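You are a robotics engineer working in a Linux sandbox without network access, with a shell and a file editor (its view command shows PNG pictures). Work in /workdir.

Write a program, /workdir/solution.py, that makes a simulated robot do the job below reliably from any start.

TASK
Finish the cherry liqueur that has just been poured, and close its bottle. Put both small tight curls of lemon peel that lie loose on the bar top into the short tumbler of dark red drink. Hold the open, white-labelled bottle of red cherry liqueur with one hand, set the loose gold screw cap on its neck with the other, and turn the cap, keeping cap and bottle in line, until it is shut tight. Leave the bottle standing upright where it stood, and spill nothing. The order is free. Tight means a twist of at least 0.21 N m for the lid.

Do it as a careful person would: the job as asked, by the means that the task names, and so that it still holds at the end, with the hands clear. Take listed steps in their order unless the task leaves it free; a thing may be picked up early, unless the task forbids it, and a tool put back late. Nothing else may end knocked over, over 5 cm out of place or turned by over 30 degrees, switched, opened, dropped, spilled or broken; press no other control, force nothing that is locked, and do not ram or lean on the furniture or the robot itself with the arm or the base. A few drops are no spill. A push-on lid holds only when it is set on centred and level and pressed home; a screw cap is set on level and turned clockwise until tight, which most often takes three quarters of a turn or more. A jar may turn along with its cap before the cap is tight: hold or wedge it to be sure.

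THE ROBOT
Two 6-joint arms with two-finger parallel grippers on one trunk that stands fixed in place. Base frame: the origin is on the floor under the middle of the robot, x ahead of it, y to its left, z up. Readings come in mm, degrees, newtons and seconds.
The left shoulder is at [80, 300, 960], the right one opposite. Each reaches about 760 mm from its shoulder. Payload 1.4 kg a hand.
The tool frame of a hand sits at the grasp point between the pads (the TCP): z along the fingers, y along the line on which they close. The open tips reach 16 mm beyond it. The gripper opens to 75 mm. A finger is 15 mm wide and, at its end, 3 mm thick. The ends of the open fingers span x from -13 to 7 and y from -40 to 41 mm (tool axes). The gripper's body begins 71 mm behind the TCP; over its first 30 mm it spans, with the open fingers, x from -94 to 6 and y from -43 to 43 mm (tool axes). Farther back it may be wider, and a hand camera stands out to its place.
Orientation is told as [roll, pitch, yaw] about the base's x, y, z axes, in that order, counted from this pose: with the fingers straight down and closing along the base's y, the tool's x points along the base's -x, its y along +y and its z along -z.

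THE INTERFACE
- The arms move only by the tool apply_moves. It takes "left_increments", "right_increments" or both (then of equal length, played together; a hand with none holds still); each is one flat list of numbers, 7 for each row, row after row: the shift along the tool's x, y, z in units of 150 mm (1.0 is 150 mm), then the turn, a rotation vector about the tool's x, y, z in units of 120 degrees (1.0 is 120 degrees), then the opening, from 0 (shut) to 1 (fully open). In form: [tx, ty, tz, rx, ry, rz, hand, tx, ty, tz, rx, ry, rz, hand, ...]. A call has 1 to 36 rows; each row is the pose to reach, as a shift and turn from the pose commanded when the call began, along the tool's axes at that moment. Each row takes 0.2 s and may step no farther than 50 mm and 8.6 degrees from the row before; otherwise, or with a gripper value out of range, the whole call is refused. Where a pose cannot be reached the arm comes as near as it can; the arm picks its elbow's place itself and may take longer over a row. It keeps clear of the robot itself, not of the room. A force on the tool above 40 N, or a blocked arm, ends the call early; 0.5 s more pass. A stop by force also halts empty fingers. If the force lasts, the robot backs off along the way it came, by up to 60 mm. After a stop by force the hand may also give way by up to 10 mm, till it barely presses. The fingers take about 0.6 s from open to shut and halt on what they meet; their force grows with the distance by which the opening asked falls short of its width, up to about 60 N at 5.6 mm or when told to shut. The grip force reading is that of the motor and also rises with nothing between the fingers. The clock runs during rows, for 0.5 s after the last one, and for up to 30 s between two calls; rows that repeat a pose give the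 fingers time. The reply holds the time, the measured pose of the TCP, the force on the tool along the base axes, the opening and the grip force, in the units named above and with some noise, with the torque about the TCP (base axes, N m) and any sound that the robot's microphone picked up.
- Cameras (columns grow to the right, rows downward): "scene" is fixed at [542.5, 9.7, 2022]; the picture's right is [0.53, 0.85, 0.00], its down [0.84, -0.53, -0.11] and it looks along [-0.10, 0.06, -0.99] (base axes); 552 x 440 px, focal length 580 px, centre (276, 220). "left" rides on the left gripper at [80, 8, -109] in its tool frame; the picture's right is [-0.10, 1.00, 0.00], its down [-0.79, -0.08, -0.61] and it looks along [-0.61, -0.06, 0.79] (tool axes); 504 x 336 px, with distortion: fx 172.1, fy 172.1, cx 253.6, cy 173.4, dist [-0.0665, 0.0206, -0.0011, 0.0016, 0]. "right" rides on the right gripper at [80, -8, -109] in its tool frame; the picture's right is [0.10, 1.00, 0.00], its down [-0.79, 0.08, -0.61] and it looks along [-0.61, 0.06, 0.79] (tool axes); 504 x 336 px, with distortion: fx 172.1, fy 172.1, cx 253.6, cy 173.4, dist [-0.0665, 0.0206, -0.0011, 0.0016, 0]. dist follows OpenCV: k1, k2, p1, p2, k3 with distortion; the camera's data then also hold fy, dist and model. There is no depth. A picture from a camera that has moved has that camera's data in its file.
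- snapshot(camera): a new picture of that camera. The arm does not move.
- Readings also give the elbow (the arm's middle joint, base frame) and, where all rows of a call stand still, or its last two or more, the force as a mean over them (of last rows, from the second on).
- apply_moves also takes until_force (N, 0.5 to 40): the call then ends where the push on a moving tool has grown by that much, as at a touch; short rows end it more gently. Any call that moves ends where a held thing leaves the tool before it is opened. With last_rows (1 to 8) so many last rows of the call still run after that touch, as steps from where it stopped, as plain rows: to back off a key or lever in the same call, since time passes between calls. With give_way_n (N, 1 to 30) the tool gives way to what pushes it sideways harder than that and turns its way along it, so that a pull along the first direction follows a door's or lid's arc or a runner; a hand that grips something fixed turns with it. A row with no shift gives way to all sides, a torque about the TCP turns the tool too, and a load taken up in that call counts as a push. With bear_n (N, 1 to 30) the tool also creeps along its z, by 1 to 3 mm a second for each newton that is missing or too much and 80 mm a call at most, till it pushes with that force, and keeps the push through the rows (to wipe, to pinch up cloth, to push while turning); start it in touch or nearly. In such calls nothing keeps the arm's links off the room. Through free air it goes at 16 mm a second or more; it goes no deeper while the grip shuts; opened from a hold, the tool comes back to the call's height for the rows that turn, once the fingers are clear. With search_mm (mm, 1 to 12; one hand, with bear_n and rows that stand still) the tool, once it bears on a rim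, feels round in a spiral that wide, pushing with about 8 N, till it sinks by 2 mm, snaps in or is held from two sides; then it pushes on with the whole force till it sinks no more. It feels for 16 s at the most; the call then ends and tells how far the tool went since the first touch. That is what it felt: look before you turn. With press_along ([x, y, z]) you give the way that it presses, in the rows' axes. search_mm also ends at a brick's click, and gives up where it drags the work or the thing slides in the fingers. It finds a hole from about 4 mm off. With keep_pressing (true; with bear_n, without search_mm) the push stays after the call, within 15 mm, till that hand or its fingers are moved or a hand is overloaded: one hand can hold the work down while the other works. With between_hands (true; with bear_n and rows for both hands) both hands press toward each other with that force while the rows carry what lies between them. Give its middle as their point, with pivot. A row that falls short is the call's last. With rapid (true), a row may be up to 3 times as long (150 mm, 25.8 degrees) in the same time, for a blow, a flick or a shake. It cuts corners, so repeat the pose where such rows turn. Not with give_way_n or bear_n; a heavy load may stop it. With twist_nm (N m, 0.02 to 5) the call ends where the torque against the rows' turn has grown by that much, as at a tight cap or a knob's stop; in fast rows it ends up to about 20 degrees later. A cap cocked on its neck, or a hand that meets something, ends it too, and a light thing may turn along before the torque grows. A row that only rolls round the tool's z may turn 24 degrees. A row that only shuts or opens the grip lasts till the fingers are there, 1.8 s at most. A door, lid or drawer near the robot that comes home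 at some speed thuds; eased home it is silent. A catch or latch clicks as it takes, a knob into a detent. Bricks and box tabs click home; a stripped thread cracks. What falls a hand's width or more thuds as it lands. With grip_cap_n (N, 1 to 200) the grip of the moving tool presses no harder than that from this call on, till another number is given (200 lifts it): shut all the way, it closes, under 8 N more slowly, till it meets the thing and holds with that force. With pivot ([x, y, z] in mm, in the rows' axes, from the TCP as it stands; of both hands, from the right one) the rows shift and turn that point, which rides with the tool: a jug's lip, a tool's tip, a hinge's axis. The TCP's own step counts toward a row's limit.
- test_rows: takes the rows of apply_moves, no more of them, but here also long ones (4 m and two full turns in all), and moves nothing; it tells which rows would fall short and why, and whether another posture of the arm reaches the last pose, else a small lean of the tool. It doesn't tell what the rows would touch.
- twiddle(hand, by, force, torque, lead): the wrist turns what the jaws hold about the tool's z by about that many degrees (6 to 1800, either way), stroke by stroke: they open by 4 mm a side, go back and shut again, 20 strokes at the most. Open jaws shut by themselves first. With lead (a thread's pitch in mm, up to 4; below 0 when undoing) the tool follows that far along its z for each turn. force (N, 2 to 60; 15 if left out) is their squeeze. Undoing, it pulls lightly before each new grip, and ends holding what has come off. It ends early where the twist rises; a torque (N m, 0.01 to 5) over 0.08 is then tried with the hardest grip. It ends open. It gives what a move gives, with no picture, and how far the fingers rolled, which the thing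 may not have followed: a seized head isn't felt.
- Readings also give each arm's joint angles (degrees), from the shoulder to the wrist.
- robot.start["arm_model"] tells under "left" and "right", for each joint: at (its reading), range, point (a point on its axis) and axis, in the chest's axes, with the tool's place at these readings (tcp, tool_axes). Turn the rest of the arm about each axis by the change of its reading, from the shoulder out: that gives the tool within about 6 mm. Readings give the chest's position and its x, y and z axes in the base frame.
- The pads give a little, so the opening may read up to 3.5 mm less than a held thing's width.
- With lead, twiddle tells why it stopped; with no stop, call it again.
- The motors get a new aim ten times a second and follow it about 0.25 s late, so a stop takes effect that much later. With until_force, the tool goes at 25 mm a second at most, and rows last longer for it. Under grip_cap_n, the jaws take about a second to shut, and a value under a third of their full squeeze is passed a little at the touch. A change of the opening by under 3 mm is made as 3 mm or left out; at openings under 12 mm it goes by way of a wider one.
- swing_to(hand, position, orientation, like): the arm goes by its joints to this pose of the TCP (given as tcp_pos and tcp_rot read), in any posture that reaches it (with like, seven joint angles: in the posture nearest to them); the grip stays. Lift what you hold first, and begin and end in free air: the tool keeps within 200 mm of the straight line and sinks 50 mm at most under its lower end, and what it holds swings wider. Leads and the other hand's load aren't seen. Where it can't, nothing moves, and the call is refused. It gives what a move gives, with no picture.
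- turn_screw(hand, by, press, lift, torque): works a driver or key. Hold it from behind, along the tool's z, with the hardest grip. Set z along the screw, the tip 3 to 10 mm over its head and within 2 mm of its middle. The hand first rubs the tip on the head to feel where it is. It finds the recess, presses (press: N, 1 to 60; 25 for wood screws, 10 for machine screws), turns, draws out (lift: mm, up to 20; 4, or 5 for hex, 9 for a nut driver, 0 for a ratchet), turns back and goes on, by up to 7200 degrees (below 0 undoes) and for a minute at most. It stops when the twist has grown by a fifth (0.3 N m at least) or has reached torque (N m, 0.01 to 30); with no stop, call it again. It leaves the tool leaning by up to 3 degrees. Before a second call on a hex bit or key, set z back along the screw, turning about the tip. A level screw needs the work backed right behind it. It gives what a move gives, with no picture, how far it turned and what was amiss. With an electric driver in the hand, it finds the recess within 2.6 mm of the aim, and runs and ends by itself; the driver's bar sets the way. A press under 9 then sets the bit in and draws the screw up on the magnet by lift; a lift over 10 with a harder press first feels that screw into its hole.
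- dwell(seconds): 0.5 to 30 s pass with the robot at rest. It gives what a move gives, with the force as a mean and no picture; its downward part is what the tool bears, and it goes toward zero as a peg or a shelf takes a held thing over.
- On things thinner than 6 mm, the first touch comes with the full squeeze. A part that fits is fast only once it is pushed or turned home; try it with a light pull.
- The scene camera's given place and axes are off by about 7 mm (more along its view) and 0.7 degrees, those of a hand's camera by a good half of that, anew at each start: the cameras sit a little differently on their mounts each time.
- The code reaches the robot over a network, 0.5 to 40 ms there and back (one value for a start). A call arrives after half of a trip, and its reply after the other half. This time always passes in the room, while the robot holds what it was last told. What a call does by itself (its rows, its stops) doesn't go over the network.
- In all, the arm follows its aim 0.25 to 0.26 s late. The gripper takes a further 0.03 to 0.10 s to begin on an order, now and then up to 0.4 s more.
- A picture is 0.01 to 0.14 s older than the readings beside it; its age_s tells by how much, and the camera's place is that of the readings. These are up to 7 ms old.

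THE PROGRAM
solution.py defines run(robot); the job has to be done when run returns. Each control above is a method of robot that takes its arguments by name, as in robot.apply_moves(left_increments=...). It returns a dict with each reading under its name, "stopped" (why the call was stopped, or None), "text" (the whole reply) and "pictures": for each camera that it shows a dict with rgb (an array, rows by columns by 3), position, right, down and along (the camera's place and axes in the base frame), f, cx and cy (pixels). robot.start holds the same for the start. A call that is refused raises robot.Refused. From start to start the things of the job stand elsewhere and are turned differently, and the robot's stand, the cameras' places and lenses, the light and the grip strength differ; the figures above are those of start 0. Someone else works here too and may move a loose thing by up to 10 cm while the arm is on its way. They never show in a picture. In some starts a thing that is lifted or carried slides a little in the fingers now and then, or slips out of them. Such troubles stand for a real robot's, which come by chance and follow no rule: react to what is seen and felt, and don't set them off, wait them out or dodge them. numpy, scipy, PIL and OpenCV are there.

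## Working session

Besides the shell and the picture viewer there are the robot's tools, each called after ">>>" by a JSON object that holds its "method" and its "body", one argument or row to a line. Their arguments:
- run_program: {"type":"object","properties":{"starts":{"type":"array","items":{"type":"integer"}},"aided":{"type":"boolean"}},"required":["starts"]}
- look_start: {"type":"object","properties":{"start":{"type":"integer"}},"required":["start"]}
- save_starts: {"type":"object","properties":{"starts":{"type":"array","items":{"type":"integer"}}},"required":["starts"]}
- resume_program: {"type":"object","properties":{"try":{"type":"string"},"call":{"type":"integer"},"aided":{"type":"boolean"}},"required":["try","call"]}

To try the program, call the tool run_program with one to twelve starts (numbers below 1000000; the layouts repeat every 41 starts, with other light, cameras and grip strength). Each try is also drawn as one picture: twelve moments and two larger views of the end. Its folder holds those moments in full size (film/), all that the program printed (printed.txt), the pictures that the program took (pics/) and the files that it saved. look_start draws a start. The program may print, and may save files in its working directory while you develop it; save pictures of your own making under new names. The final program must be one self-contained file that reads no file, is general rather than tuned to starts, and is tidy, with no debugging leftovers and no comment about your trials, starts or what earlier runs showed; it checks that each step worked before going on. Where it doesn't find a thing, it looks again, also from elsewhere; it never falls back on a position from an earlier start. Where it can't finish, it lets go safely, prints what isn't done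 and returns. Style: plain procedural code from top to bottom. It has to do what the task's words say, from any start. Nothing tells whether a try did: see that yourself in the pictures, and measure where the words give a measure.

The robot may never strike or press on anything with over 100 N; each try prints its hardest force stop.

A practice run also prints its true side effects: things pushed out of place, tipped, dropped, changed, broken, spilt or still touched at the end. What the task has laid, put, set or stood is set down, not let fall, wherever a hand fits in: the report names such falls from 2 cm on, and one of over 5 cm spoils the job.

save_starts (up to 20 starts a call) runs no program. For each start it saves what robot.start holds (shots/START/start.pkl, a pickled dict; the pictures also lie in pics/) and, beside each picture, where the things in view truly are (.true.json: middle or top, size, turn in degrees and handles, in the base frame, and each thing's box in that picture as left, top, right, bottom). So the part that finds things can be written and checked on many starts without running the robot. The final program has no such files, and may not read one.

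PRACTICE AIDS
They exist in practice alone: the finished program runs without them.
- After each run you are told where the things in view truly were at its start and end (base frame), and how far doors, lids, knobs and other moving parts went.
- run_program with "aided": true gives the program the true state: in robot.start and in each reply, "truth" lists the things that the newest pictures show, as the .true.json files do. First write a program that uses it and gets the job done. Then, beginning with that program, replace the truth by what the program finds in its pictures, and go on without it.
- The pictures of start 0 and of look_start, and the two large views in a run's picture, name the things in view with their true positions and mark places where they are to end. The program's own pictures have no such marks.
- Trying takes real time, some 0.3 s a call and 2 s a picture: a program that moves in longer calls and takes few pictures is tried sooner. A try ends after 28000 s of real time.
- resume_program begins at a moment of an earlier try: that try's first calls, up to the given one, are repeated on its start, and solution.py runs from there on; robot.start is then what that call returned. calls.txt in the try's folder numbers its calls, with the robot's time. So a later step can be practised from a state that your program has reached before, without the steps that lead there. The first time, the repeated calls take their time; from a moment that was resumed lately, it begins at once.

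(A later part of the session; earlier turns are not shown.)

>>> {"method": "run_program", "body": {
  "starts": [140,302,303,304,305,306,307,308,309,310,311,312]
}}

```text
start 140: the program ran to its end; ended at 757 s after 350 calls; force stops 0; side effects: none; picture: runs/050_start140/film.png
truly, at the start (base frame, mm): lemon twist middle [572.0, -144.0, 928.0], turned -43.0 degrees; tumbler middle [463.0, -212.0, 966.0], turned -114.0 degrees; lemon twist middle [481.0, -30.0, 928.0], turned 95.0 degrees; liqueur bottle middle [537.0, 60.0, 1046.0], turned -114.0 degrees; lid middle [500.0, 150.0, 931.0], turned 90.0 degrees; middle bar drawer middle [553.0, -300.0, 771.0], slid to 0.0 (shut 0.0, open 320.0); left bar drawer middle [553.0, 390.0, 771.0], slid to 0.0 (shut 0.0, open 320.0)
truly, at the end (base frame, mm): tumbler middle [463.0, -212.0, 966.0], turned -114.0 degrees; liqueur bottle middle [538.0, 59.0, 1046.0], turned -120.0 degrees; left bar drawer middle [553.0, 390.0, 771.0], slid to 0.0 (shut 0.0, open 320.0); middle bar drawer middle [553.0, -300.0, 771.0], slid to 0.0 (shut 0.0, open 320.0); lid middle [538.0, 59.0, 1165.0], turned 121.0 degrees
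truly, parts that move: middle bar drawer slides from 0 (shut) to 320 (open) mm: 0 at the start, 0 to 0 on the way, 0 at the end; left bar drawer slides from 0 (shut) to 320 (open) mm: 0 at the start, 0 to 0 on the way, 0 at the end; lemon juice bottle stopper turns from 0 (shut) to 180 (open) degrees: -157.3 at the start, -157.3 to -157.3 on the way, -157.3 at the end; lemon juice bottle bail turns from 0 (shut) to 170 (open) degrees: 168.1 at the start, 168.1 to 168.1 on the way, 168.1 at the end; lemon juice bottle lever turns from 0 (shut) to 135 (open) degrees: 24.3 at the start, 24.3 to 24.3 on the way, 24.3 at the end; honey syrup bottle lever turns from 0 (shut) to 135 (open) degrees: 25 at the start, 25 to 25 on the way, 25 at the end; honey syrup bottle bail turns from 0 (shut) to 170 (open) degrees: 160.2 at the start, 160.2 to 160.2 on the way, 160.2 at the end; honey syrup bottle stopper turns from 0 (shut) to 180 (open) degrees: -63.8 at the start, -63.8 to -63.8 on the way, -63.8 at the end
Trouble: the cap did not find the neck
Done.

start 302: the program ran to its end; ended at 940 s after 435 calls; force stops 0; side effects: none; picture: runs/050_start302/film.png
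truly, at the start (base frame, mm): lemon twist middle [443.0, -173.0, 928.0], turned 49.0 degrees; tumbler middle [610.0, -13.0, 966.0], turned 14.0 degrees; lemon twist middle [522.0, 31.0, 928.0], turned -163.0 degrees; liqueur bottle middle [608.0, 242.0, 1046.0], turned 32.0 degrees; lid middle [500.0, 250.0, 931.0], turned 90.0 degrees; middle bar drawer middle [553.0, -200.0, 771.0], slid to 0.0 (shut 0.0, open 320.0); left bar drawer middle [553.0, 490.0, 771.0], slid to 0.0 (shut 0.0, open 320.0); lemon juice bottle middle [720.0, -406.0, 1014.0], turned 100.0 degrees; lemon juice bottle stopper middle [721.0, -370.0, 1029.0], turned to -157.3 degrees (shut 0.0, open 180.0)
truly, at the end (base frame, mm): tumbler middle [610.0, -13.0, 966.0], turned 14.0 degrees; liqueur bottle middle [608.0, 241.0, 1046.0], turned 29.0 degrees; lid middle [608.0, 241.0, 1165.0], turned 151.0 degrees; left bar drawer middle [553.0, 490.0, 771.0], slid to 0.0 (shut 0.0, open 320.0)
truly, parts that move: middle bar drawer slides from 0 (shut) to 320 (open) mm: 0 at the start, 0 to 0 on the way, 0 at the end; left bar drawer slides from 0 (shut) to 320 (open) mm: 0 at the start, 0 to 0 on the way, 0 at the end; lemon juice bottle stopper turns from 0 (shut) to 180 (open) degrees: -157.3 at the start, -157.3 to -157.3 on the way, -157.3 at the end; lemon juice bottle lever turns from 0 (shut) to 135 (open) degrees: 24.3 at the start, 24.3 to 24.3 on the way, 24.3 at the end; lemon juice bottle bail turns from 0 (shut) to 170 (open) degrees: 168.1 at the start, 168.1 to 168.1 on the way, 168.1 at the end; honey syrup bottle lever turns from 0 (shut) to 135 (open) degrees: 25 at the start, 25 to 25 on the way, 25 at the end; honey syrup bottle bail turns from 0 (shut) to 170 (open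) degrees: 160.2 at the start, 160.2 to 160.2 on the way, 160.2 at the end; empty swing-top bottle lever turns from 0 (shut) to 135 (open) degrees: -0 at the start, -0 to -0 on the way, -0 at the end
Trouble: the cap did not find the neck
Done.

start 303: the program ran to its end; ended at 680 s after 343 calls; force stops 0; side effects: none; picture: runs/050_start303/film.png
truly, at the start (base frame, mm): lemon twist middle [558.0, -491.0, 928.0], turned -94.0 degrees; tumbler middle [419.0, -256.0, 966.0], turned 58.0 degrees; lemon twist middle [484.0, -134.0, 928.0], turned -55.0 degrees; liqueur bottle middle [662.0, -116.0, 1046.0], turned 154.0 degrees; left bar drawer middle [553.0, 290.0, 771.0], slid to 0.0 (shut 0.0, open 320.0); lid middle [500.0, 50.0, 931.0], turned 90.0 degrees; middle bar drawer middle [553.0, -400.0, 771.0], slid to 0.0 (shut 0.0, open 320.0)
truly, at the end (base frame, mm): tumbler middle [419.0, -256.0, 966.0], turned 58.0 degrees; liqueur bottle middle [659.0, -111.0, 1046.0], turned 144.0 degrees; middle bar drawer middle [553.0, -400.0, 771.0], slid to 0.0 (shut 0.0, open 320.0); left bar drawer middle [553.0, 290.0, 771.0], slid to 0.0 (shut 0.0, open 320.0)
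truly, parts that move: left bar drawer slides from 0 (shut) to 320 (open) mm: 0 at the start, 0 to 0 on the way, 0 at the end; middle bar drawer slides from 0 (shut) to 320 (open) mm: 0 at the start, 0 to 0 on the way, 0 at the end; lemon juice bottle stopper turns from 0 (shut) to 180 (open) degrees: -157.3 at the start, -157.3 to -157.3 on the way, -157.3 at the end; lemon juice bottle bail turns from 0 (shut) to 170 (open) degrees: 168.1 at the start, 168.1 to 168.1 on the way, 168.1 at the end; lemon juice bottle lever turns from 0 (shut) to 135 (open) degrees: 24.3 at the start, 24.3 to 24.3 on the way, 24.3 at the end; honey syrup bottle lever turns from 0 (shut) to 135 (open) degrees: 25 at the start, 25 to 25 on the way, 25 at the end; honey syrup bottle bail turns from 0 (shut) to 170 (open) degrees: 160.2 at the start, 160.2 to 160.2 on the way, 160.2 at the end; honey syrup bottle stopper turns from 0 (shut) to 180 (open) degrees: -63.8 at the start, -63.8 to -63.8 on the way, -63.8 at the end
Done.

start 304: the program ran to its end; ended at 524 s after 256 calls; force stops 0; side effects: none; picture: runs/050_start304/film.png
truly, at the start (base frame, mm): lemon twist middle [572.0, -144.0, 928.0], turned -43.0 degrees; tumbler middle [463.0, -212.0, 966.0], turned -114.0 degrees; lemon twist middle [480.0, -30.0, 928.0], turned 95.0 degrees; liqueur bottle middle [537.0, 60.0, 1046.0], turned -114.0 degrees; lid middle [500.0, 150.0, 931.0], turned 90.0 degrees; middle bar drawer middle [553.0, -300.0, 771.0], slid to 0.0 (shut 0.0, open 320.0); left bar drawer middle [553.0, 390.0, 771.0], slid to 0.0 (shut 0.0, open 320.0)
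truly, at the end (base frame, mm): tumbler middle [463.0, -212.0, 966.0], turned -114.0 degrees; liqueur bottle middle [538.0, 60.0, 1046.0], turned -120.0 degrees; left bar drawer middle [553.0, 390.0, 771.0], slid to 0.0 (shut 0.0, open 320.0); middle bar drawer middle [553.0, -300.0, 771.0], slid to 0.0 (shut 0.0, open 320.0); lid middle [538.0, 60.0, 1165.0], turned 139.0 degrees
truly, parts that move: middle bar drawer slides from 0 (shut) to 320 (open) mm: 0 at the start, 0 to 0 on the way, 0 at the end; left bar drawer slides from 0 (shut) to 320 (open) mm: 0 at the start, 0 to 0 on the way, 0 at the end; lemon juice bottle stopper turns from 0 (shut) to 180 (open) degrees: -157.3 at the start, -157.3 to -157.3 on the way, -157.3 at the end; lemon juice bottle bail turns from 0 (shut) to 170 (open) degrees: 168.1 at the start, 168.1 to 168.1 on the way, 168.1 at the end; lemon juice bottle lever turns from 0 (shut) to 135 (open) degrees: 24.3 at the start, 24.3 to 24.3 on the way, 24.3 at the end; honey syrup bottle stopper turns from 0 (shut) to 180 (open) degrees: -63.8 at the start, -63.8 to -63.8 on the way, -63.8 at the end; honey syrup bottle lever turns from 0 (shut) to 135 (open) degrees: 25 at the start, 25 to 25 on the way, 25 at the end; honey syrup bottle bail turns from 0 (shut) to 170 (open) degrees: 160.2 at the start, 160.2 to 160.2 on the way, 160.2 at the end
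Done.

start 305: the program ran to its end; ended at 683 s after 349 calls; force stops 0; side effects: none; picture: runs/050_start305/film.png
truly, at the start (base frame, mm): lemon twist middle [540.0, -344.0, 928.0], turned 14.0 degrees; tumbler middle [752.0, -168.0, 966.0], turned 115.0 degrees; lemon twist middle [493.0, 62.0, 928.0], turned -138.0 degrees; liqueur bottle middle [683.0, 121.0, 1046.0], turned 81.0 degrees; lid middle [600.0, 200.0, 931.0], turned 90.0 degrees; left bar drawer middle [653.0, 440.0, 771.0], slid to 0.0 (shut 0.0, open 320.0); middle bar drawer middle [653.0, -250.0, 771.0], slid to 0.0 (shut 0.0, open 320.0)
truly, at the end (base frame, mm): tumbler middle [752.0, -168.0, 966.0], turned 115.0 degrees; lemon twist middle [732.0, -161.0, 940.0], turned -72.0 degrees; liqueur bottle middle [680.0, 118.0, 1046.0], turned 80.0 degrees; left bar drawer middle [653.0, 440.0, 771.0], slid to 0.0 (shut 0.0, open 320.0); middle bar drawer middle [653.0, -250.0, 771.0], slid to 0.0 (shut 0.0, open 320.0); lid middle [680.0, 118.0, 1165.0], turned 170.0 degrees
truly, parts that move: left bar drawer slides from 0 (shut) to 320 (open) mm: 0 at the start, 0 to 0 on the way, 0 at the end; middle bar drawer slides from 0 (shut) to 320 (open) mm: 0 at the start, 0 to 0 on the way, 0 at the end; lemon juice bottle lever turns from 0 (shut) to 135 (open) degrees: 24.3 at the start, 24.3 to 24.3 on the way, 24.3 at the end; lemon juice bottle bail turns from 0 (shut) to 170 (open) degrees: 168.1 at the start, 168.1 to 168.1 on the way, 168.1 at the end; lemon juice bottle stopper turns from 0 (shut) to 180 (open) degrees: -157.3 at the start, -157.3 to -157.3 on the way, -157.3 at the end; honey syrup bottle lever turns from 0 (shut) to 135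 (open) degrees: 25 at the start, 25 to 25 on the way, 25 at the end; honey syrup bottle bail turns from 0 (shut) to 170 (open) degrees: 160.2 at the start, 160.2 to 160.2 on the way, 160.2 at the end; honey syrup bottle stopper turns from 0 (shut) to 180 (open) degrees: -63.8 at the start, -63.8 to -63.8 on the way, -63.8 at the end
Done.

start 306: the program ran to its end; ended at 763 s after 369 calls; force stops 0; side effects: none; picture: runs/050_start306/film.png
truly, at the start (base frame, mm): lemon twist middle [789.0, -206.0, 928.0], turned 117.0 degrees; tumbler middle [722.0, -109.0, 966.0], turned -163.0 degrees; lemon twist middle [623.0, -186.0, 928.0], turned 25.0 degrees; liqueur bottle middle [615.0, 36.0, 1046.0], turned 105.0 degrees; lid middle [650.0, 200.0, 931.0], turned 90.0 degrees; middle bar drawer middle [703.0, -250.0, 771.0], slid to 0.0 (shut 0.0, open 320.0); left bar drawer middle [703.0, 440.0, 771.0], slid to 0.0 (shut 0.0, open 320.0)
truly, at the end (base frame, mm): lemon twist middle [704.0, -120.0, 940.0], turned 112.0 degrees; tumbler middle [722.0, -109.0, 966.0], turned -163.0 degrees; liqueur bottle middle [614.0, 37.0, 1046.0], turned 105.0 degrees; lid middle [614.0, 37.0, 1165.0], turned 164.0 degrees; left bar drawer middle [703.0, 440.0, 771.0], slid to 0.0 (shut 0.0, open 320.0); middle bar drawer middle [703.0, -250.0, 771.0], slid to 0.0 (shut 0.0, open 320.0)
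truly, parts that move: middle bar drawer slides from 0 (shut) to 320 (open) mm: 0 at the start, 0 to 0 on the way, 0 at the end; left bar drawer slides from 0 (shut) to 320 (open) mm: 0 at the start, 0 to 0 on the way, 0 at the end; lemon juice bottle lever turns from 0 (shut) to 135 (open) degrees: 24.3 at the start, 24.3 to 24.3 on the way, 24.3 at the end; lemon juice bottle stopper turns from 0 (shut) to 180 (open) degrees: -157.3 at the start, -157.3 to -157.3 on the way, -157.3 at the end; lemon juice bottle bail turns from 0 (shut) to 170 (open) degrees: 168.1 at the start, 168.1 to 168.1 on the way, 168.1 at the end; honey syrup bottle stopper turns from 0 (shut) to 180 (open) degrees: -63.8 at the start, -63.8 to -63.8 on the way, -63.8 at the end; honey syrup bottle lever turns from 0 (shut) to 135 (open) degrees: 25 at the start, 25 to 25 on the way, 25 at the end; honey syrup bottle bail turns from 0 (shut) to 170 (open) degrees: 160.2 at the start, 160.2 to 160.2 on the way, 160.2 at the end
Done.

start 307: the program ran to its end; ended at 574 s after 286 calls; force stops 0; side effects: none; picture: runs/050_start307/film.png
truly, at the start (base frame, mm): lemon twist middle [628.0, -262.0, 928.0], turned 13.0 degrees; tumbler middle [669.0, -119.0, 966.0], turned -114.0 degrees; lemon twist middle [572.0, 18.0, 928.0], turned 100.0 degrees; liqueur bottle middle [625.0, 107.0, 1046.0], turned 151.0 degrees; lid middle [650.0, 200.0, 931.0], turned 90.0 degrees; middle bar drawer middle [703.0, -250.0, 771.0], slid to 0.0 (shut 0.0, open 320.0); left bar drawer middle [703.0, 440.0, 771.0], slid to 0.0 (shut 0.0, open 320.0)
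truly, at the end (base frame, mm): tumbler middle [669.0, -119.0, 966.0], turned -114.0 degrees; liqueur bottle middle [626.0, 108.0, 1046.0], turned 149.0 degrees; lid middle [626.0, 108.0, 1165.0], turned 169.0 degrees; left bar drawer middle [703.0, 440.0, 771.0], slid to 0.0 (shut 0.0, open 320.0); middle bar drawer middle [703.0, -250.0, 771.0], slid to 0.0 (shut 0.0, open 320.0)
truly, parts that move: middle bar drawer slides from 0 (shut) to 320 (open) mm: 0 at the start, 0 to 0 on the way, 0 at the end; left bar drawer slides from 0 (shut) to 320 (open) mm: 0 at the start, 0 to 0 on the way, 0 at the end; lemon juice bottle stopper turns from 0 (shut) to 180 (open) degrees: -157.3 at the start, -157.3 to -157.3 on the way, -157.3 at the end; lemon juice bottle bail turns from 0 (shut) to 170 (open) degrees: 168.1 at the start, 168.1 to 168.1 on the way, 168.1 at the end; lemon juice bottle lever turns from 0 (shut) to 135 (open) degrees: 24.3 at the start, 24.3 to 24.3 on the way, 24.3 at the end; honey syrup bottle stopper turns from 0 (shut) to 180 (open) degrees: -63.8 at the start, -63.8 to -63.8 on the way, -63.8 at the end; honey syrup bottle lever turns from 0 (shut) to 135 (open) degrees: 25 at the start, 25 to 25 on the way, 25 at the end; honey syrup bottle bail turns from 0 (shut) to 170 (open) degrees: 160.2 at the start, 160.2 to 160.2 on the way, 160.2 at the end
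Done.

start 308: the program ran to its end; ended at 554 s after 272 calls; force stops 0; side effects: none; picture: runs/050_start308/film.png
truly, at the start (base frame, mm): lemon twist middle [487.0, -75.0, 928.0], turned -158.0 degrees; tumbler middle [638.0, -63.0, 966.0], turned -145.0 degrees; lemon twist middle [393.0, -196.0, 928.0], turned -91.0 degrees; liqueur bottle middle [539.0, 48.0, 1046.0], turned -12.0 degrees; lid middle [450.0, 200.0, 931.0], turned 90.0 degrees; left bar drawer middle [503.0, 440.0, 771.0], slid to 0.0 (shut 0.0, open 320.0); lemon reamer middle [705.0, 275.0, 951.0], turned -90.0 degrees; middle bar drawer middle [503.0, -250.0, 771.0], slid to 0.0 (shut 0.0, open 320.0); lemon juice bottle middle [670.0, -456.0, 1014.0], turned 100.0 degrees; lemon juice bottle bail middle [671.0, -433.0, 1047.0], turned to 168.1 degrees (shut 0.0, open 170.0); lemon juice bottle lever middle [671.0, -442.0, 1072.0], turned to 24.3 degrees (shut 0.0, open 135.0); lemon juice bottle stopper middle [671.0, -420.0, 1029.0], turned to -157.3 degrees (shut 0.0, open 180.0)
truly, at the end (base frame, mm): tumbler middle [638.0, -63.0, 966.0], turned -145.0 degrees; liqueur bottle middle [539.0, 48.0, 1046.0], turned -12.0 degrees; left bar drawer middle [503.0, 440.0, 771.0], slid to 0.0 (shut 0.0, open 320.0); middle bar drawer middle [503.0, -250.0, 771.0], slid to 0.0 (shut 0.0, open 320.0)
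truly, parts that move: left bar drawer slides from 0 (shut) to 320 (open) mm: 0 at the start, 0 to 0 on the way, 0 at the end; middle bar drawer slides from 0 (shut) to 320 (open) mm: 0 at the start, 0 to 0 on the way, 0 at the end; lemon juice bottle bail turns from 0 (shut) to 170 (open) degrees: 168.1 at the start, 168.1 to 168.1 on the way, 168.1 at the end; lemon juice bottle lever turns from 0 (shut) to 135 (open) degrees: 24.3 at the start, 24.3 to 24.3 on the way, 24.3 at the end; lemon juice bottle stopper turns from 0 (shut) to 180 (open) degrees: -157.3 at the start, -157.3 to -157.3 on the way, -157.3 at the end; honey syrup bottle lever turns from 0 (shut) to 135 (open) degrees: 25 at the start, 25 to 25 on the way, 25 at the end; honey syrup bottle bail turns from 0 (shut) to 170 (open) degrees: 160.2 at the start, 160.2 to 160.2 on the way, 160.2 at the end; honey syrup bottle stopper turns from 0 (shut) to 180 (open) degrees: -63.8 at the start, -63.8 to -63.8 on the way, -63.8 at the end
Done.

start 309: the program ran to its end; ended at 749 s after 385 calls; force stops 1, the hardest at 40 N; side effects: none; picture: runs/050_start309/film.png
truly, at the start (base frame, mm): lemon twist middle [598.0, -195.0, 928.0], turned 126.0 degrees; tumbler middle [593.0, -107.0, 966.0], turned 89.0 degrees; lemon twist middle [575.0, -55.0, 928.0], turned -1.0 degrees; liqueur bottle middle [706.0, 22.0, 1046.0], turned -125.0 degrees; middle bar drawer middle [653.0, -200.0, 771.0], slid to 0.0 (shut 0.0, open 320.0); left bar drawer middle [653.0, 490.0, 771.0], slid to 0.0 (shut 0.0, open 320.0); lemon juice bottle middle [820.0, -406.0, 1014.0], turned 100.0 degrees
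truly, at the end (base frame, mm): tumbler middle [593.0, -107.0, 966.0], turned 89.0 degrees; liqueur bottle middle [702.0, 21.0, 1046.0], turned -127.0 degrees; left bar drawer middle [653.0, 490.0, 771.0], slid to 0.0 (shut 0.0, open 320.0)
truly, parts that move: middle bar drawer slides from 0 (shut) to 320 (open) mm: 0 at the start, 0 to 0 on the way, 0 at the end; left bar drawer slides from 0 (shut) to 320 (open) mm: 0 at the start, 0 to 0 on the way, 0 at the end; lemon juice bottle lever turns from 0 (shut) to 135 (open) degrees: 24.3 at the start, 24.3 to 24.3 on the way, 24.3 at the end; lemon juice bottle bail turns from 0 (shut) to 170 (open) degrees: 168.1 at the start, 168.1 to 168.1 on the way, 168.1 at the end; lemon juice bottle stopper turns from 0 (shut) to 180 (open) degrees: -157.3 at the start, -157.3 to -157.3 on the way, -157.3 at the end; honey syrup bottle lever turns from 0 (shut) to 135 (open) degrees: 25 at the start, 25 to 25 on the way, 25 at the end; honey syrup bottle bail turns from 0 (shut) to 170 (open) degrees: 160.2 at the start, 160.2 to 160.2 on the way, 160.2 at the end; honey syrup bottle stopper turns from 0 (shut) to 180 (open) degrees: -63.8 at the start, -63.8 to -63.8 on the way, -63.8 at the end
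Trouble: the left hand met something
Done.

start 310: the program ran to its end; ended at 684 s after 350 calls; force stops 0; side effects: none; picture: runs/050_start310/film.png
truly, at the start (base frame, mm): lemon twist middle [576.0, -166.0, 928.0], turned 23.0 degrees; tumbler middle [645.0, -228.0, 966.0], turned -41.0 degrees; lemon twist middle [549.0, 104.0, 928.0], turned -105.0 degrees; liqueur bottle middle [731.0, 76.0, 1046.0], turned -151.0 degrees; lid middle [650.0, 250.0, 931.0], turned 90.0 degrees; middle bar drawer middle [703.0, -200.0, 771.0], slid to 0.0 (shut 0.0, open 320.0); left bar drawer middle [703.0, 490.0, 771.0], slid to 0.0 (shut 0.0, open 320.0)
truly, at the end (base frame, mm): tumbler middle [645.0, -228.0, 966.0], turned -41.0 degrees; liqueur bottle middle [726.0, 76.0, 1046.0], turned -153.0 degrees
truly, parts that move: middle bar drawer slides from 0 (shut) to 320 (open) mm: 0 at the start, 0 to 0 on the way, 0 at the end; left bar drawer slides from 0 (shut) to 320 (open) mm: 0 at the start, 0 to 0 on the way, 0 at the end; lemon juice bottle lever turns from 0 (shut) to 135 (open) degrees: 24.3 at the start, 24.3 to 24.3 on the way, 24.3 at the end; lemon juice bottle stopper turns from 0 (shut) to 180 (open) degrees: -157.3 at the start, -157.3 to -157.3 on the way, -157.3 at the end; lemon juice bottle bail turns from 0 (shut) to 170 (open) degrees: 168.1 at the start, 168.1 to 168.1 on the way, 168.1 at the end; honey syrup bottle stopper turns from 0 (shut) to 180 (open) degrees: -63.8 at the start, -63.8 to -63.8 on the way, -63.8 at the end; honey syrup bottle lever turns from 0 (shut) to 135 (open) degrees: 25 at the start, 25 to 25 on the way, 25 at the end; honey syrup bottle bail turns from 0 (shut)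 to 170 (open) degrees: 160.2 at the start, 160.2 to 160.2 on the way, 160.2 at the end
Done.

start 311: the program ran to its end; ended at 677 s after 342 calls; force stops 0; side effects: none; picture: runs/050_start311/film.png
truly, at the start (base frame, mm): lemon twist middle [604.0, -109.0, 928.0], turned 122.0 degrees; tumbler middle [716.0, 23.0, 966.0], turned -180.0 degrees; lemon twist middle [607.0, 97.0, 928.0], turned 7.0 degrees; liqueur bottle middle [676.0, 232.0, 1046.0], turned 158.0 degrees; lid middle [600.0, 300.0, 931.0], turned 90.0 degrees; middle bar drawer middle [653.0, -150.0, 771.0], slid to 0.0 (shut 0.0, open 320.0); left bar drawer middle [653.0, 540.0, 771.0], slid to 0.0 (shut 0.0, open 320.0); lemon juice bottle middle [820.0, -356.0, 1014.0], turned 100.0 degrees; lemon juice bottle stopper middle [821.0, -320.0, 1029.0], turned to -157.3 degrees (shut 0.0, open 180.0)
truly, at the end (base frame, mm): tumbler middle [716.0, 23.0, 966.0], turned -180.0 degrees; liqueur bottle middle [673.0, 227.0, 1046.0], turned 155.0 degrees; lid middle [673.0, 227.0, 1165.0], turned 162.0 degrees
truly, parts that move: middle bar drawer slides from 0 (shut) to 320 (open) mm: 0 at the start, 0 to 0 on the way, 0 at the end; left bar drawer slides from 0 (shut) to 320 (open) mm: 0 at the start, 0 to 0 on the way, 0 at the end; lemon juice bottle stopper turns from 0 (shut) to 180 (open) degrees: -157.3 at the start, -157.3 to -157.3 on the way, -157.3 at the end; lemon juice bottle lever turns from 0 (shut) to 135 (open) degrees: 24.3 at the start, 24.3 to 24.3 on the way, 24.3 at the end; lemon juice bottle bail turns from 0 (shut) to 170 (open) degrees: 168.1 at the start, 168.1 to 168.1 on the way, 168.1 at the end; honey syrup bottle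 lever turns from 0 (shut) to 135 (open) degrees: 25 at the start, 25 to 25 on the way, 25 at the end; honey syrup bottle bail turns from 0 (shut) to 170 (open) degrees: 160.2 at the start, 160.2 to 160.2 on the way, 160.2 at the end; honey syrup bottle stopper turns from 0 (shut) to 180 (open) degrees: -63.8 at the start, -63.8 to -63.8 on the way, -63.8 at the end
Done.

start 312: the program ran to its end; ended at 732 s after 345 calls; force stops 0; side effects: none; picture: runs/050_start312/film.png
truly, at the start (base frame, mm): lemon twist middle [535.0, 197.0, 928.0], turned 21.0 degrees; tumbler middle [559.0, 385.0, 966.0], turned -57.0 degrees; lemon twist middle [418.0, 341.0, 928.0], turned -93.0 degrees; liqueur bottle middle [414.0, 603.0, 1046.0], turned 11.0 degrees; middle bar drawer middle [603.0, 320.0, 771.0], slid to 0.0 (shut 0.0, open 320.0); lid middle [247.0, 601.0, 931.0], turned 135.0 degrees
truly, at the end (base frame, mm): tumbler middle [559.0, 385.0, 966.0], turned -57.0 degrees; liqueur bottle middle [417.0, 599.0, 1046.0], turned 8.0 degrees
truly, parts that move: middle bar drawer slides from 0 (shut) to 320 (open) mm: 0 at the start, 0 to 0 on the way, 0 at the end; lemon juice bottle stopper turns from 0 (shut) to 180 (open) degrees: -157.3 at the start, -157.3 to -157.3 on the way, -157.3 at the end; lemon juice bottle bail turns from 0 (shut) to 170 (open) degrees: 168.1 at the start, 168.1 to 168.1 on the way, 168.1 at the end; lemon juice bottle lever turns from 0 (shut) to 135 (open) degrees: 24.3 at the start, 24.3 to 24.3 on the way, 24.3 at the end; empty swing-top bottle lever turns from 0 (shut) to 135 (open) degrees: -0 at the start, -0 to -0 on the way, -0 at the end; empty swing-top bottle stopper turns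 from 0 (shut) to 180 (open) degrees: 0 at the start, 0 to 0 on the way, 0 at the end; empty swing-top bottle bail turns from 0 (shut) to 170 (open) degrees: -0 at the start, -0 to -0 on the way, -0 at the end; honey syrup bottle lever turns from 0 (shut) to 135 (open) degrees: 25 at the start, 25 to 25 on the way, 25 at the end
Done.
```

```bash
cd /workdir/dev; for s in 140 302; do echo == $s; grep -E "Trouble|seated [0-9]|hover|grasp cap .* 9[0-9][0-9]\.|locate cap|grasp bottle" ../runs/050_start$s/detail.txt | cut -c1-150; done; echo; grep -B12 -A6 "STOP" ../runs/050_start309/detail.txt | cut -c1-220;  grep -h "seated [0-9]" ../runs/050_*/detail.txt | sed 's/.*seated //' | tr -s ' ' | cut -c1-50
```

```text
== 140
[117 241]   locate cap left err [496.5 150.2 920. ] old [503.9 151.4 920. ]
[121 250]   grasp cap left w 30.6 F 28.9 tcp [493.9 150.1 936.7]
[141 293]   grasp bottle right w 26.4 F 50.7 tcp [ 536.5   55.7 1110. ]
[144 298]   locate cap left err [434.8 148.5 920. ] old [434.5 148.6 920. ]
[148 309]   grasp cap left w 30.6 F 30.2 tcp [432.4 148.7 931.4]
[153 326] hover
[177 400] Trouble: the cap did not find the neck
[232 512]   grasp bottle right w 26.1 F 50.7 tcp [ 536.2   56.3 1110.5]
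[235 518]   locate cap left err [438.2 147.2 920. ] old [442.8 148.6 920. ]
[239 529]   grasp cap left w 30.6 F 29.5 tcp [435.8 147.3 931.6]
[244 544] hover
[262 599]   seated 17 calls, shift [-2.1 -2.   0. ] height 255.21534600837367
== 302
[112 214]   locate cap left err [498.2 248.  920. ] old [504.7 251.3 920. ]
[118 231]   grasp cap left w 30.7 F 30.3 tcp [496.  248.9 938.5]
[136 272]   grasp bottle right w 26.7 F 52.2 tcp [ 611.4  239.3 1106.8]
[139 276]   locate cap left err [436.6 268.  920. ] old [436.7 267.3 920. ]
[143 288]   grasp cap left w 31.0 F 30.5 tcp [433.9 267.8 930. ]
[148 302] hover
[157 332] Trouble: the cap did not find the neck
[208 434]   grasp bottle right w 29.4 F 51.8 tcp [ 608.4  239.3 1103. ]
[211 439]   locate cap left err [431.5 267.9 920. ] old [442.6 271.1 920. ]
[216 453]   grasp cap left w 30.7 F 31.1 tcp [429.9 268.9 931.5]
[222 472] hover
[246 545] Trouble: the cap did not find the neck
[299 657]   grasp bottle right w 25.7 F 52.2 tcp [ 607.7  237.1 1118.3]
[302 662]   locate cap left err [435.7 268.1 920. ] old [443.8 269.7 920. ]
[307 676]   grasp cap left w 30.7 F 30.7 tcp [434.3 268.2 931.1]
[312 691] hover
[334 759]   seated 21 calls, shift [-3.6 -2.1  0. ] height 249.4432319474006

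[8 12] survey
[35 55]   found {'bottle': [703.0, 23.0, 920.0], 'tumbler': [589.0, -107.0, 920.0], 'cap': [601.0, 251.0, 920.0], 'curl 1': [599.0, -193.0, 920.0], 'curl 2': [574.0, -54.0, 920.0]} capped False
[39 65]   locate curl 1 right err [ 596. -195.  920.] old [ 599.1 -193.2  920. ]
[42 73]     settle right q [11. 29. 87. 19. 90. -0.] [-0.1  0.2  0.1]
[43 75]   grasp curl 1 right w 22.8 F 5.3 tcp [ 591.3 -195.2  933.4]
[45 81] confirm tumbler
[48 81]   evidence tumbler ['0.95', '0.00', '0.68']
[51 89]     settle right q [20. 24. 82. 19. 90.  0.] [-0.2  0.6 -1.1]
[58 105]   locate curl 2 left err [573.5 -57.3 920. ] old [573.5 -54.1 920. ]
[61 110]   STOP left stopped in row 2 (left hand): the force on the tool passed its limit a F [0.8, -0.6, -0.4] q [ 29.6  63.   27.2  49.2  65.6 -25.6]
[61 110]     settle left q [ 30.  63.  26.  51.  66. -26.] [3.1 0.5 2. ]
[61 110] Trouble: the left hand met something
[66 121] survey
[93 164]   found {'bottle': [705.0, 24.0, 920.0], 'tumbler': [589.0, -106.0, 920.0], 'cap': [601.0, 251.0, 920.0], 'curl 1': [574.0, -54.0, 920.0]} capped False
[97 174]   locate curl 1 left err [573.9 -57.5 920. ] old [573.9 -53.8 920. ]
[102 189]     settle left q [ 32.  56.  41.  41.  71. -30.] [ 1.2 -0.8  5.1] [-0.1 -0.2  4.4] [-0.4 -0.6  4.6]
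17 calls, shift [-2.1 -2. 0. ] height 255.21534600
21 calls, shift [-3.6 -2.1 0. ] height 249.4432319
14 calls, shift [-0.1 -1.9 0. ] height 246.1956413
17 calls, shift [-1.9 -2.7 0. ] height 247.8015383
13 calls, shift [-2.2 1.7 0. ] height 252.11701616
8 calls, shift [ 3. -3.2 0. ] height 247.798605850
10 calls, shift [-0.6 -0.2 0. ] height 247.1433938
20 calls, shift [-3.6 0.7 0. ] height 252.83118626
11 calls, shift [-1.2 -0.1 0. ] height 249.9275008
11 calls, shift [-3. -0.6 0. ] height 250.66355205
14 calls, shift [-0.3 0.3 0. ] height 247.47445955
7 calls, shift [1. 0.3 0. ] height 246.21363646465
```

```bash
cd /workdir/dev; ls; cat mk.sh; wc -l p[0-9]_*.py; ls /workdir
```

```text
all.pkl
c20.py
c21.py
cal.pkl
calv.pkl
cam.py
curls.pkl
d.sh
data.py
dbg.py
e1.py
e10.py
e11.py
e12.py
e13.py
e14.py
e15.py
e16.py
e17.py
e18.py
e19.py
e2.py
e20.py
e21.py
e3.py
e4.py
e5.py
e6.py
e7.py
e8.py
e9.py
ed.py
ends.pkl
fake.py
fing.pkl
fshift.pkl
kin.py
lib.py
lint.py
logs.py
m.sh
mk.sh
mock.py
mont.py
mot.py
o1.txt
o2.txt
old
p1_base.py
p2_camera.py
p3_travel.py
p4_calib.py
p5_find.py
p6_plan.py
p7_look.py
p8_act.py
p9_cap.py
t1.py
t10.py
t11.py
t12.py
t13.py
t14.py
t15.py
t16.py
t17.py
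t18.py
t19.py
t2.py
t20.py
t21.py
t22.py
t23.py
t24.py
t25.py
t26.py
t27.py
t28.py
t29.py
t3.py
t30.py
t31.py
t32.py
t33.py
t34.py
t35.py
t36.py
t37.py
t38.py
t39.py
t4.py
t40.py
t41.py
t42.py
t43.py
t44.py
t45.py
t46.py
t47.py
t48.py
t49.py
t5.py
t50.py
t51.py
t52.py
t6.py
t7.py
t8.py
t9.py
ver.pkl
#!/bin/sh
cd /workdir/dev; cat p[0-9]_*.py > lib.py; cat lib.py "$@" > ../solution.py
  390 p1_base.py
   72 p2_camera.py
  117 p3_travel.py
  122 p4_calib.py
  244 p5_find.py
  230 p6_plan.py
  112 p7_look.py
  247 p8_act.py
  162 p9_cap.py
 1696 total
dev
pics
runs
shots
solution.py
start0
summ.py
summ2.py
```

```bash
cd /workdir/dev; cat p9_*.py
```

```text
# -------------------------------------------------------------------- the cap

def cap_middle(hand):
    place, axes = true_pose(hand)
    return place + axes @ CAP_POINT


def cap_height(hand):
    return cap_middle(hand)[2] - BAR_Z


def seat_cap(hand, neck, yaw, pitch):
    """Lower the cap onto the rim and feel round in a spiral till it sinks. Returns the neck's place."""
    def pose(place, height):
        return turning_poses(hand, place, yaw, pitch, height)

    require(not settle(hand, pose(neck, RIM_HEIGHT + 8), 1.0), "the cap met something")
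    trim = aimed_joints(hand) - pose(neck, RIM_HEIGHT + 8)
    move(hand, pose(neck, RIM_HEIGHT + np.linspace(8, -11, 20)) + trim + rocking(np.full(20, 0.6)))
    for part in np.arange(1, 181).reshape(-1, 12) / 36:
        if cap_height(hand) < RIM_HEIGHT - 3.5:
            break
        spiral = neck + (3.6 * np.sqrt(part) + 1.2 * part)[:, None] * direction(560 * part ** 0.75)
        move(hand, pose(spiral, RIM_HEIGHT - 11 - 2 * part) + trim + rocking(np.full(12, 0.6)))
    for _ in range(3):
        shake(hand, pose(neck, SEATED_HEIGHT - 6) + trim)
        neck = at_height(cap_middle(hand), 0)
    lowest = cap_height(hand)
    if abs(lowest - SEATED_HEIGHT) > 4:
        # The cap may sit askew in the fingers; if it is on the thread, it withstands a light pull.
        shake(hand, pose(neck, lowest + 25) + trim)
        require(cap_height(hand) < lowest + 10, "the cap did not find the neck")
        shake(hand, pose(neck, lowest) + trim)
    require(holds(hand), "the cap slipped out of the fingers")
    arms[hand]["source"] = None
    return neck


def twist_between(turner):
    """The clockwise twist that the turner puts on the cap and the other hand bears."""
    reply = world["reply"]
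    return (reply[turner + "_moment"][2] - reply[OTHER[turner] + "_moment"][2]) / 2


def tighten_cap(hand, neck, yaws, pitch):
    """Turn the cap stroke by stroke, till it has withstood the full twist in two grips running."""
    def pose(yaw, height):
        return turning_poses(hand, neck, yaw, pitch, height)

    free, tight_grips, turned = [], 0, 0.0
    while tight_grips < 2:
        require(turned < 1000, "the cap turns without getting tight")
        release(hand, CAP_OPENING - 8)
        move(hand, pose(np.linspace(true_yaw(hand), yaws[0], 8), SEATED_HEIGHT))
        settle(hand, pose(yaws[0], SEATED_HEIGHT - 1))
        trim = aimed_joints(hand) - pose(yaws[0], SEATED_HEIGHT - 1)
        grasp(hand, "cap", force=200)
        hard = 0
        for yaw in np.arange(yaws[0] - 10, yaws[-1] - 1, -10):
            move(hand, pose(np.linspace(yaw + 10, yaw, 4)[1:], SEATED_HEIGHT - 4) + trim)
            require(holds(hand) and holds(OTHER[hand]), "a hand lost its hold")
            turned += 10
            if len(free) < 6:
                free.append(twist_between(hand))
            twist = twist_between(hand) - np.median(free)
            hard = hard + 1 + (twist > 1.4 * TIGHT_TWIST) if twist > TIGHT_TWIST else 0
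            if hard >= 2:
                break
        tight_grips = tight_grips + 1 if hard >= 2 else 0
    world["tight"] = True


def screw_cap_on(station):
    """Hold the bottle where it stands, and with the other hand set the cap on and screw it down."""
    turner, holder, pitch = station["turner"], OTHER[station["turner"]], station["pitch"]
    take_neck(station["hold"])
    neck, yaws = station["place"], station["yaws"]
    if "cap" in world["things"]:
        pick(turner, "cap", lambda place: plan_side_grip(turner, place, pitch))
        yaw, slope = grid(yaws, (60, 30, 10))
        plan = plan_approach(turner, at_height(neck, HOVER_HEIGHT), CAP_POINT, (yaw, pitch, 0, slope),
                             0.05 * np.abs(yaw - bearing(turner, neck)) - 0.04 * slope, 32, 5, 12, distance=50.0)
        reach(plan)
        require(holds(turner), "the cap slipped out of the fingers")
        neck = seat_cap(turner, neck, plan["yaw"], pitch)
    else:
        yaw, slope = grid(yaws, (60, 30, 10))
        set_grip(turner, CAP_OPENING)
        reach(plan_approach(turner, at_height(neck, SEATED_HEIGHT), CAP_POINT, (yaw, pitch, 0, slope),
                            0.1 * np.abs(yaw - np.median(yaws)), CAP_OPENING, 3, 10))
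    tighten_cap(turner, neck, yaws, pitch)
    leave_neck(turner)
    leave_neck(holder)


def close_bottle():
    require("cap" in world["things"] or world["capped"], "the cap is not in sight")
    station = plan_capping()
    require(station is not NO_PLAN, "no way was found to cap the bottle")
    if station["place"] is not world["things"]["bottle"]:
        return carry_bottle(station["place"], 0)
    fetch = plan_cap_fetch(station)
    if "spot" in fetch:
        relay(fetch, "cap")
    screw_cap_on(station)


# -------------------------------------------------------------------- the job

def look_round():
    for hand in HANDS:
        park(hand)
        set_grip(hand, FULL_OPENING)
    views = survey()
    if not world["calibrated"]:
        learn_cameras(views)
    find_things(views)


def undone():
    """The steps that are still to do by the last look round, each with what is amiss."""
    steps = {}
    if loose_curls() or world["curls_added"] < 2 or not world["afloat"]:
        steps[add_curls] = "the curls are not both in the drink"
    if not (world["capped"] and world["tight"]):
        steps[close_bottle] = "the cap is not on tight"
    if world["home"] is not None and length(world["things"]["bottle"] - world["home"]) > 20:
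        steps[return_bottle] = "the bottle is not back in its place"
    return steps


def attempt(step):
    """Run a step and tell whether it went through; if not, note the pose at which it failed."""
    world["last_goal"] = None
    try:
        step()
        return True
    except (RuntimeError, ValueError, world["robot"].Refused) as trouble:
        print("Trouble:", trouble)
        if world["last_goal"] is not None:
            hand, pose = world["last_goal"]
            arms[hand]["setbacks"].append(pose)
        return False


def run(robot):
    begin(robot)
    world["bar_heading"], world["bar_edge"] = find_bar(make_view("scene", robot.start["pictures"]["scene"]))
    for hand in HANDS:
        leave_start(hand)
    tried = []
    for _ in range(MOST_ROUNDS):
        if attempt(let_go) and attempt(look_round):
            steps = [step for step in undone() if tried.count(step) < MOST_TRIES]
            if not steps:
                break
            tried.append(steps[0])
            attempt(steps[0])
    attempt(let_go)
    print("Not done: " + "; ".join(undone().values()) if undone() else "Done.")
```

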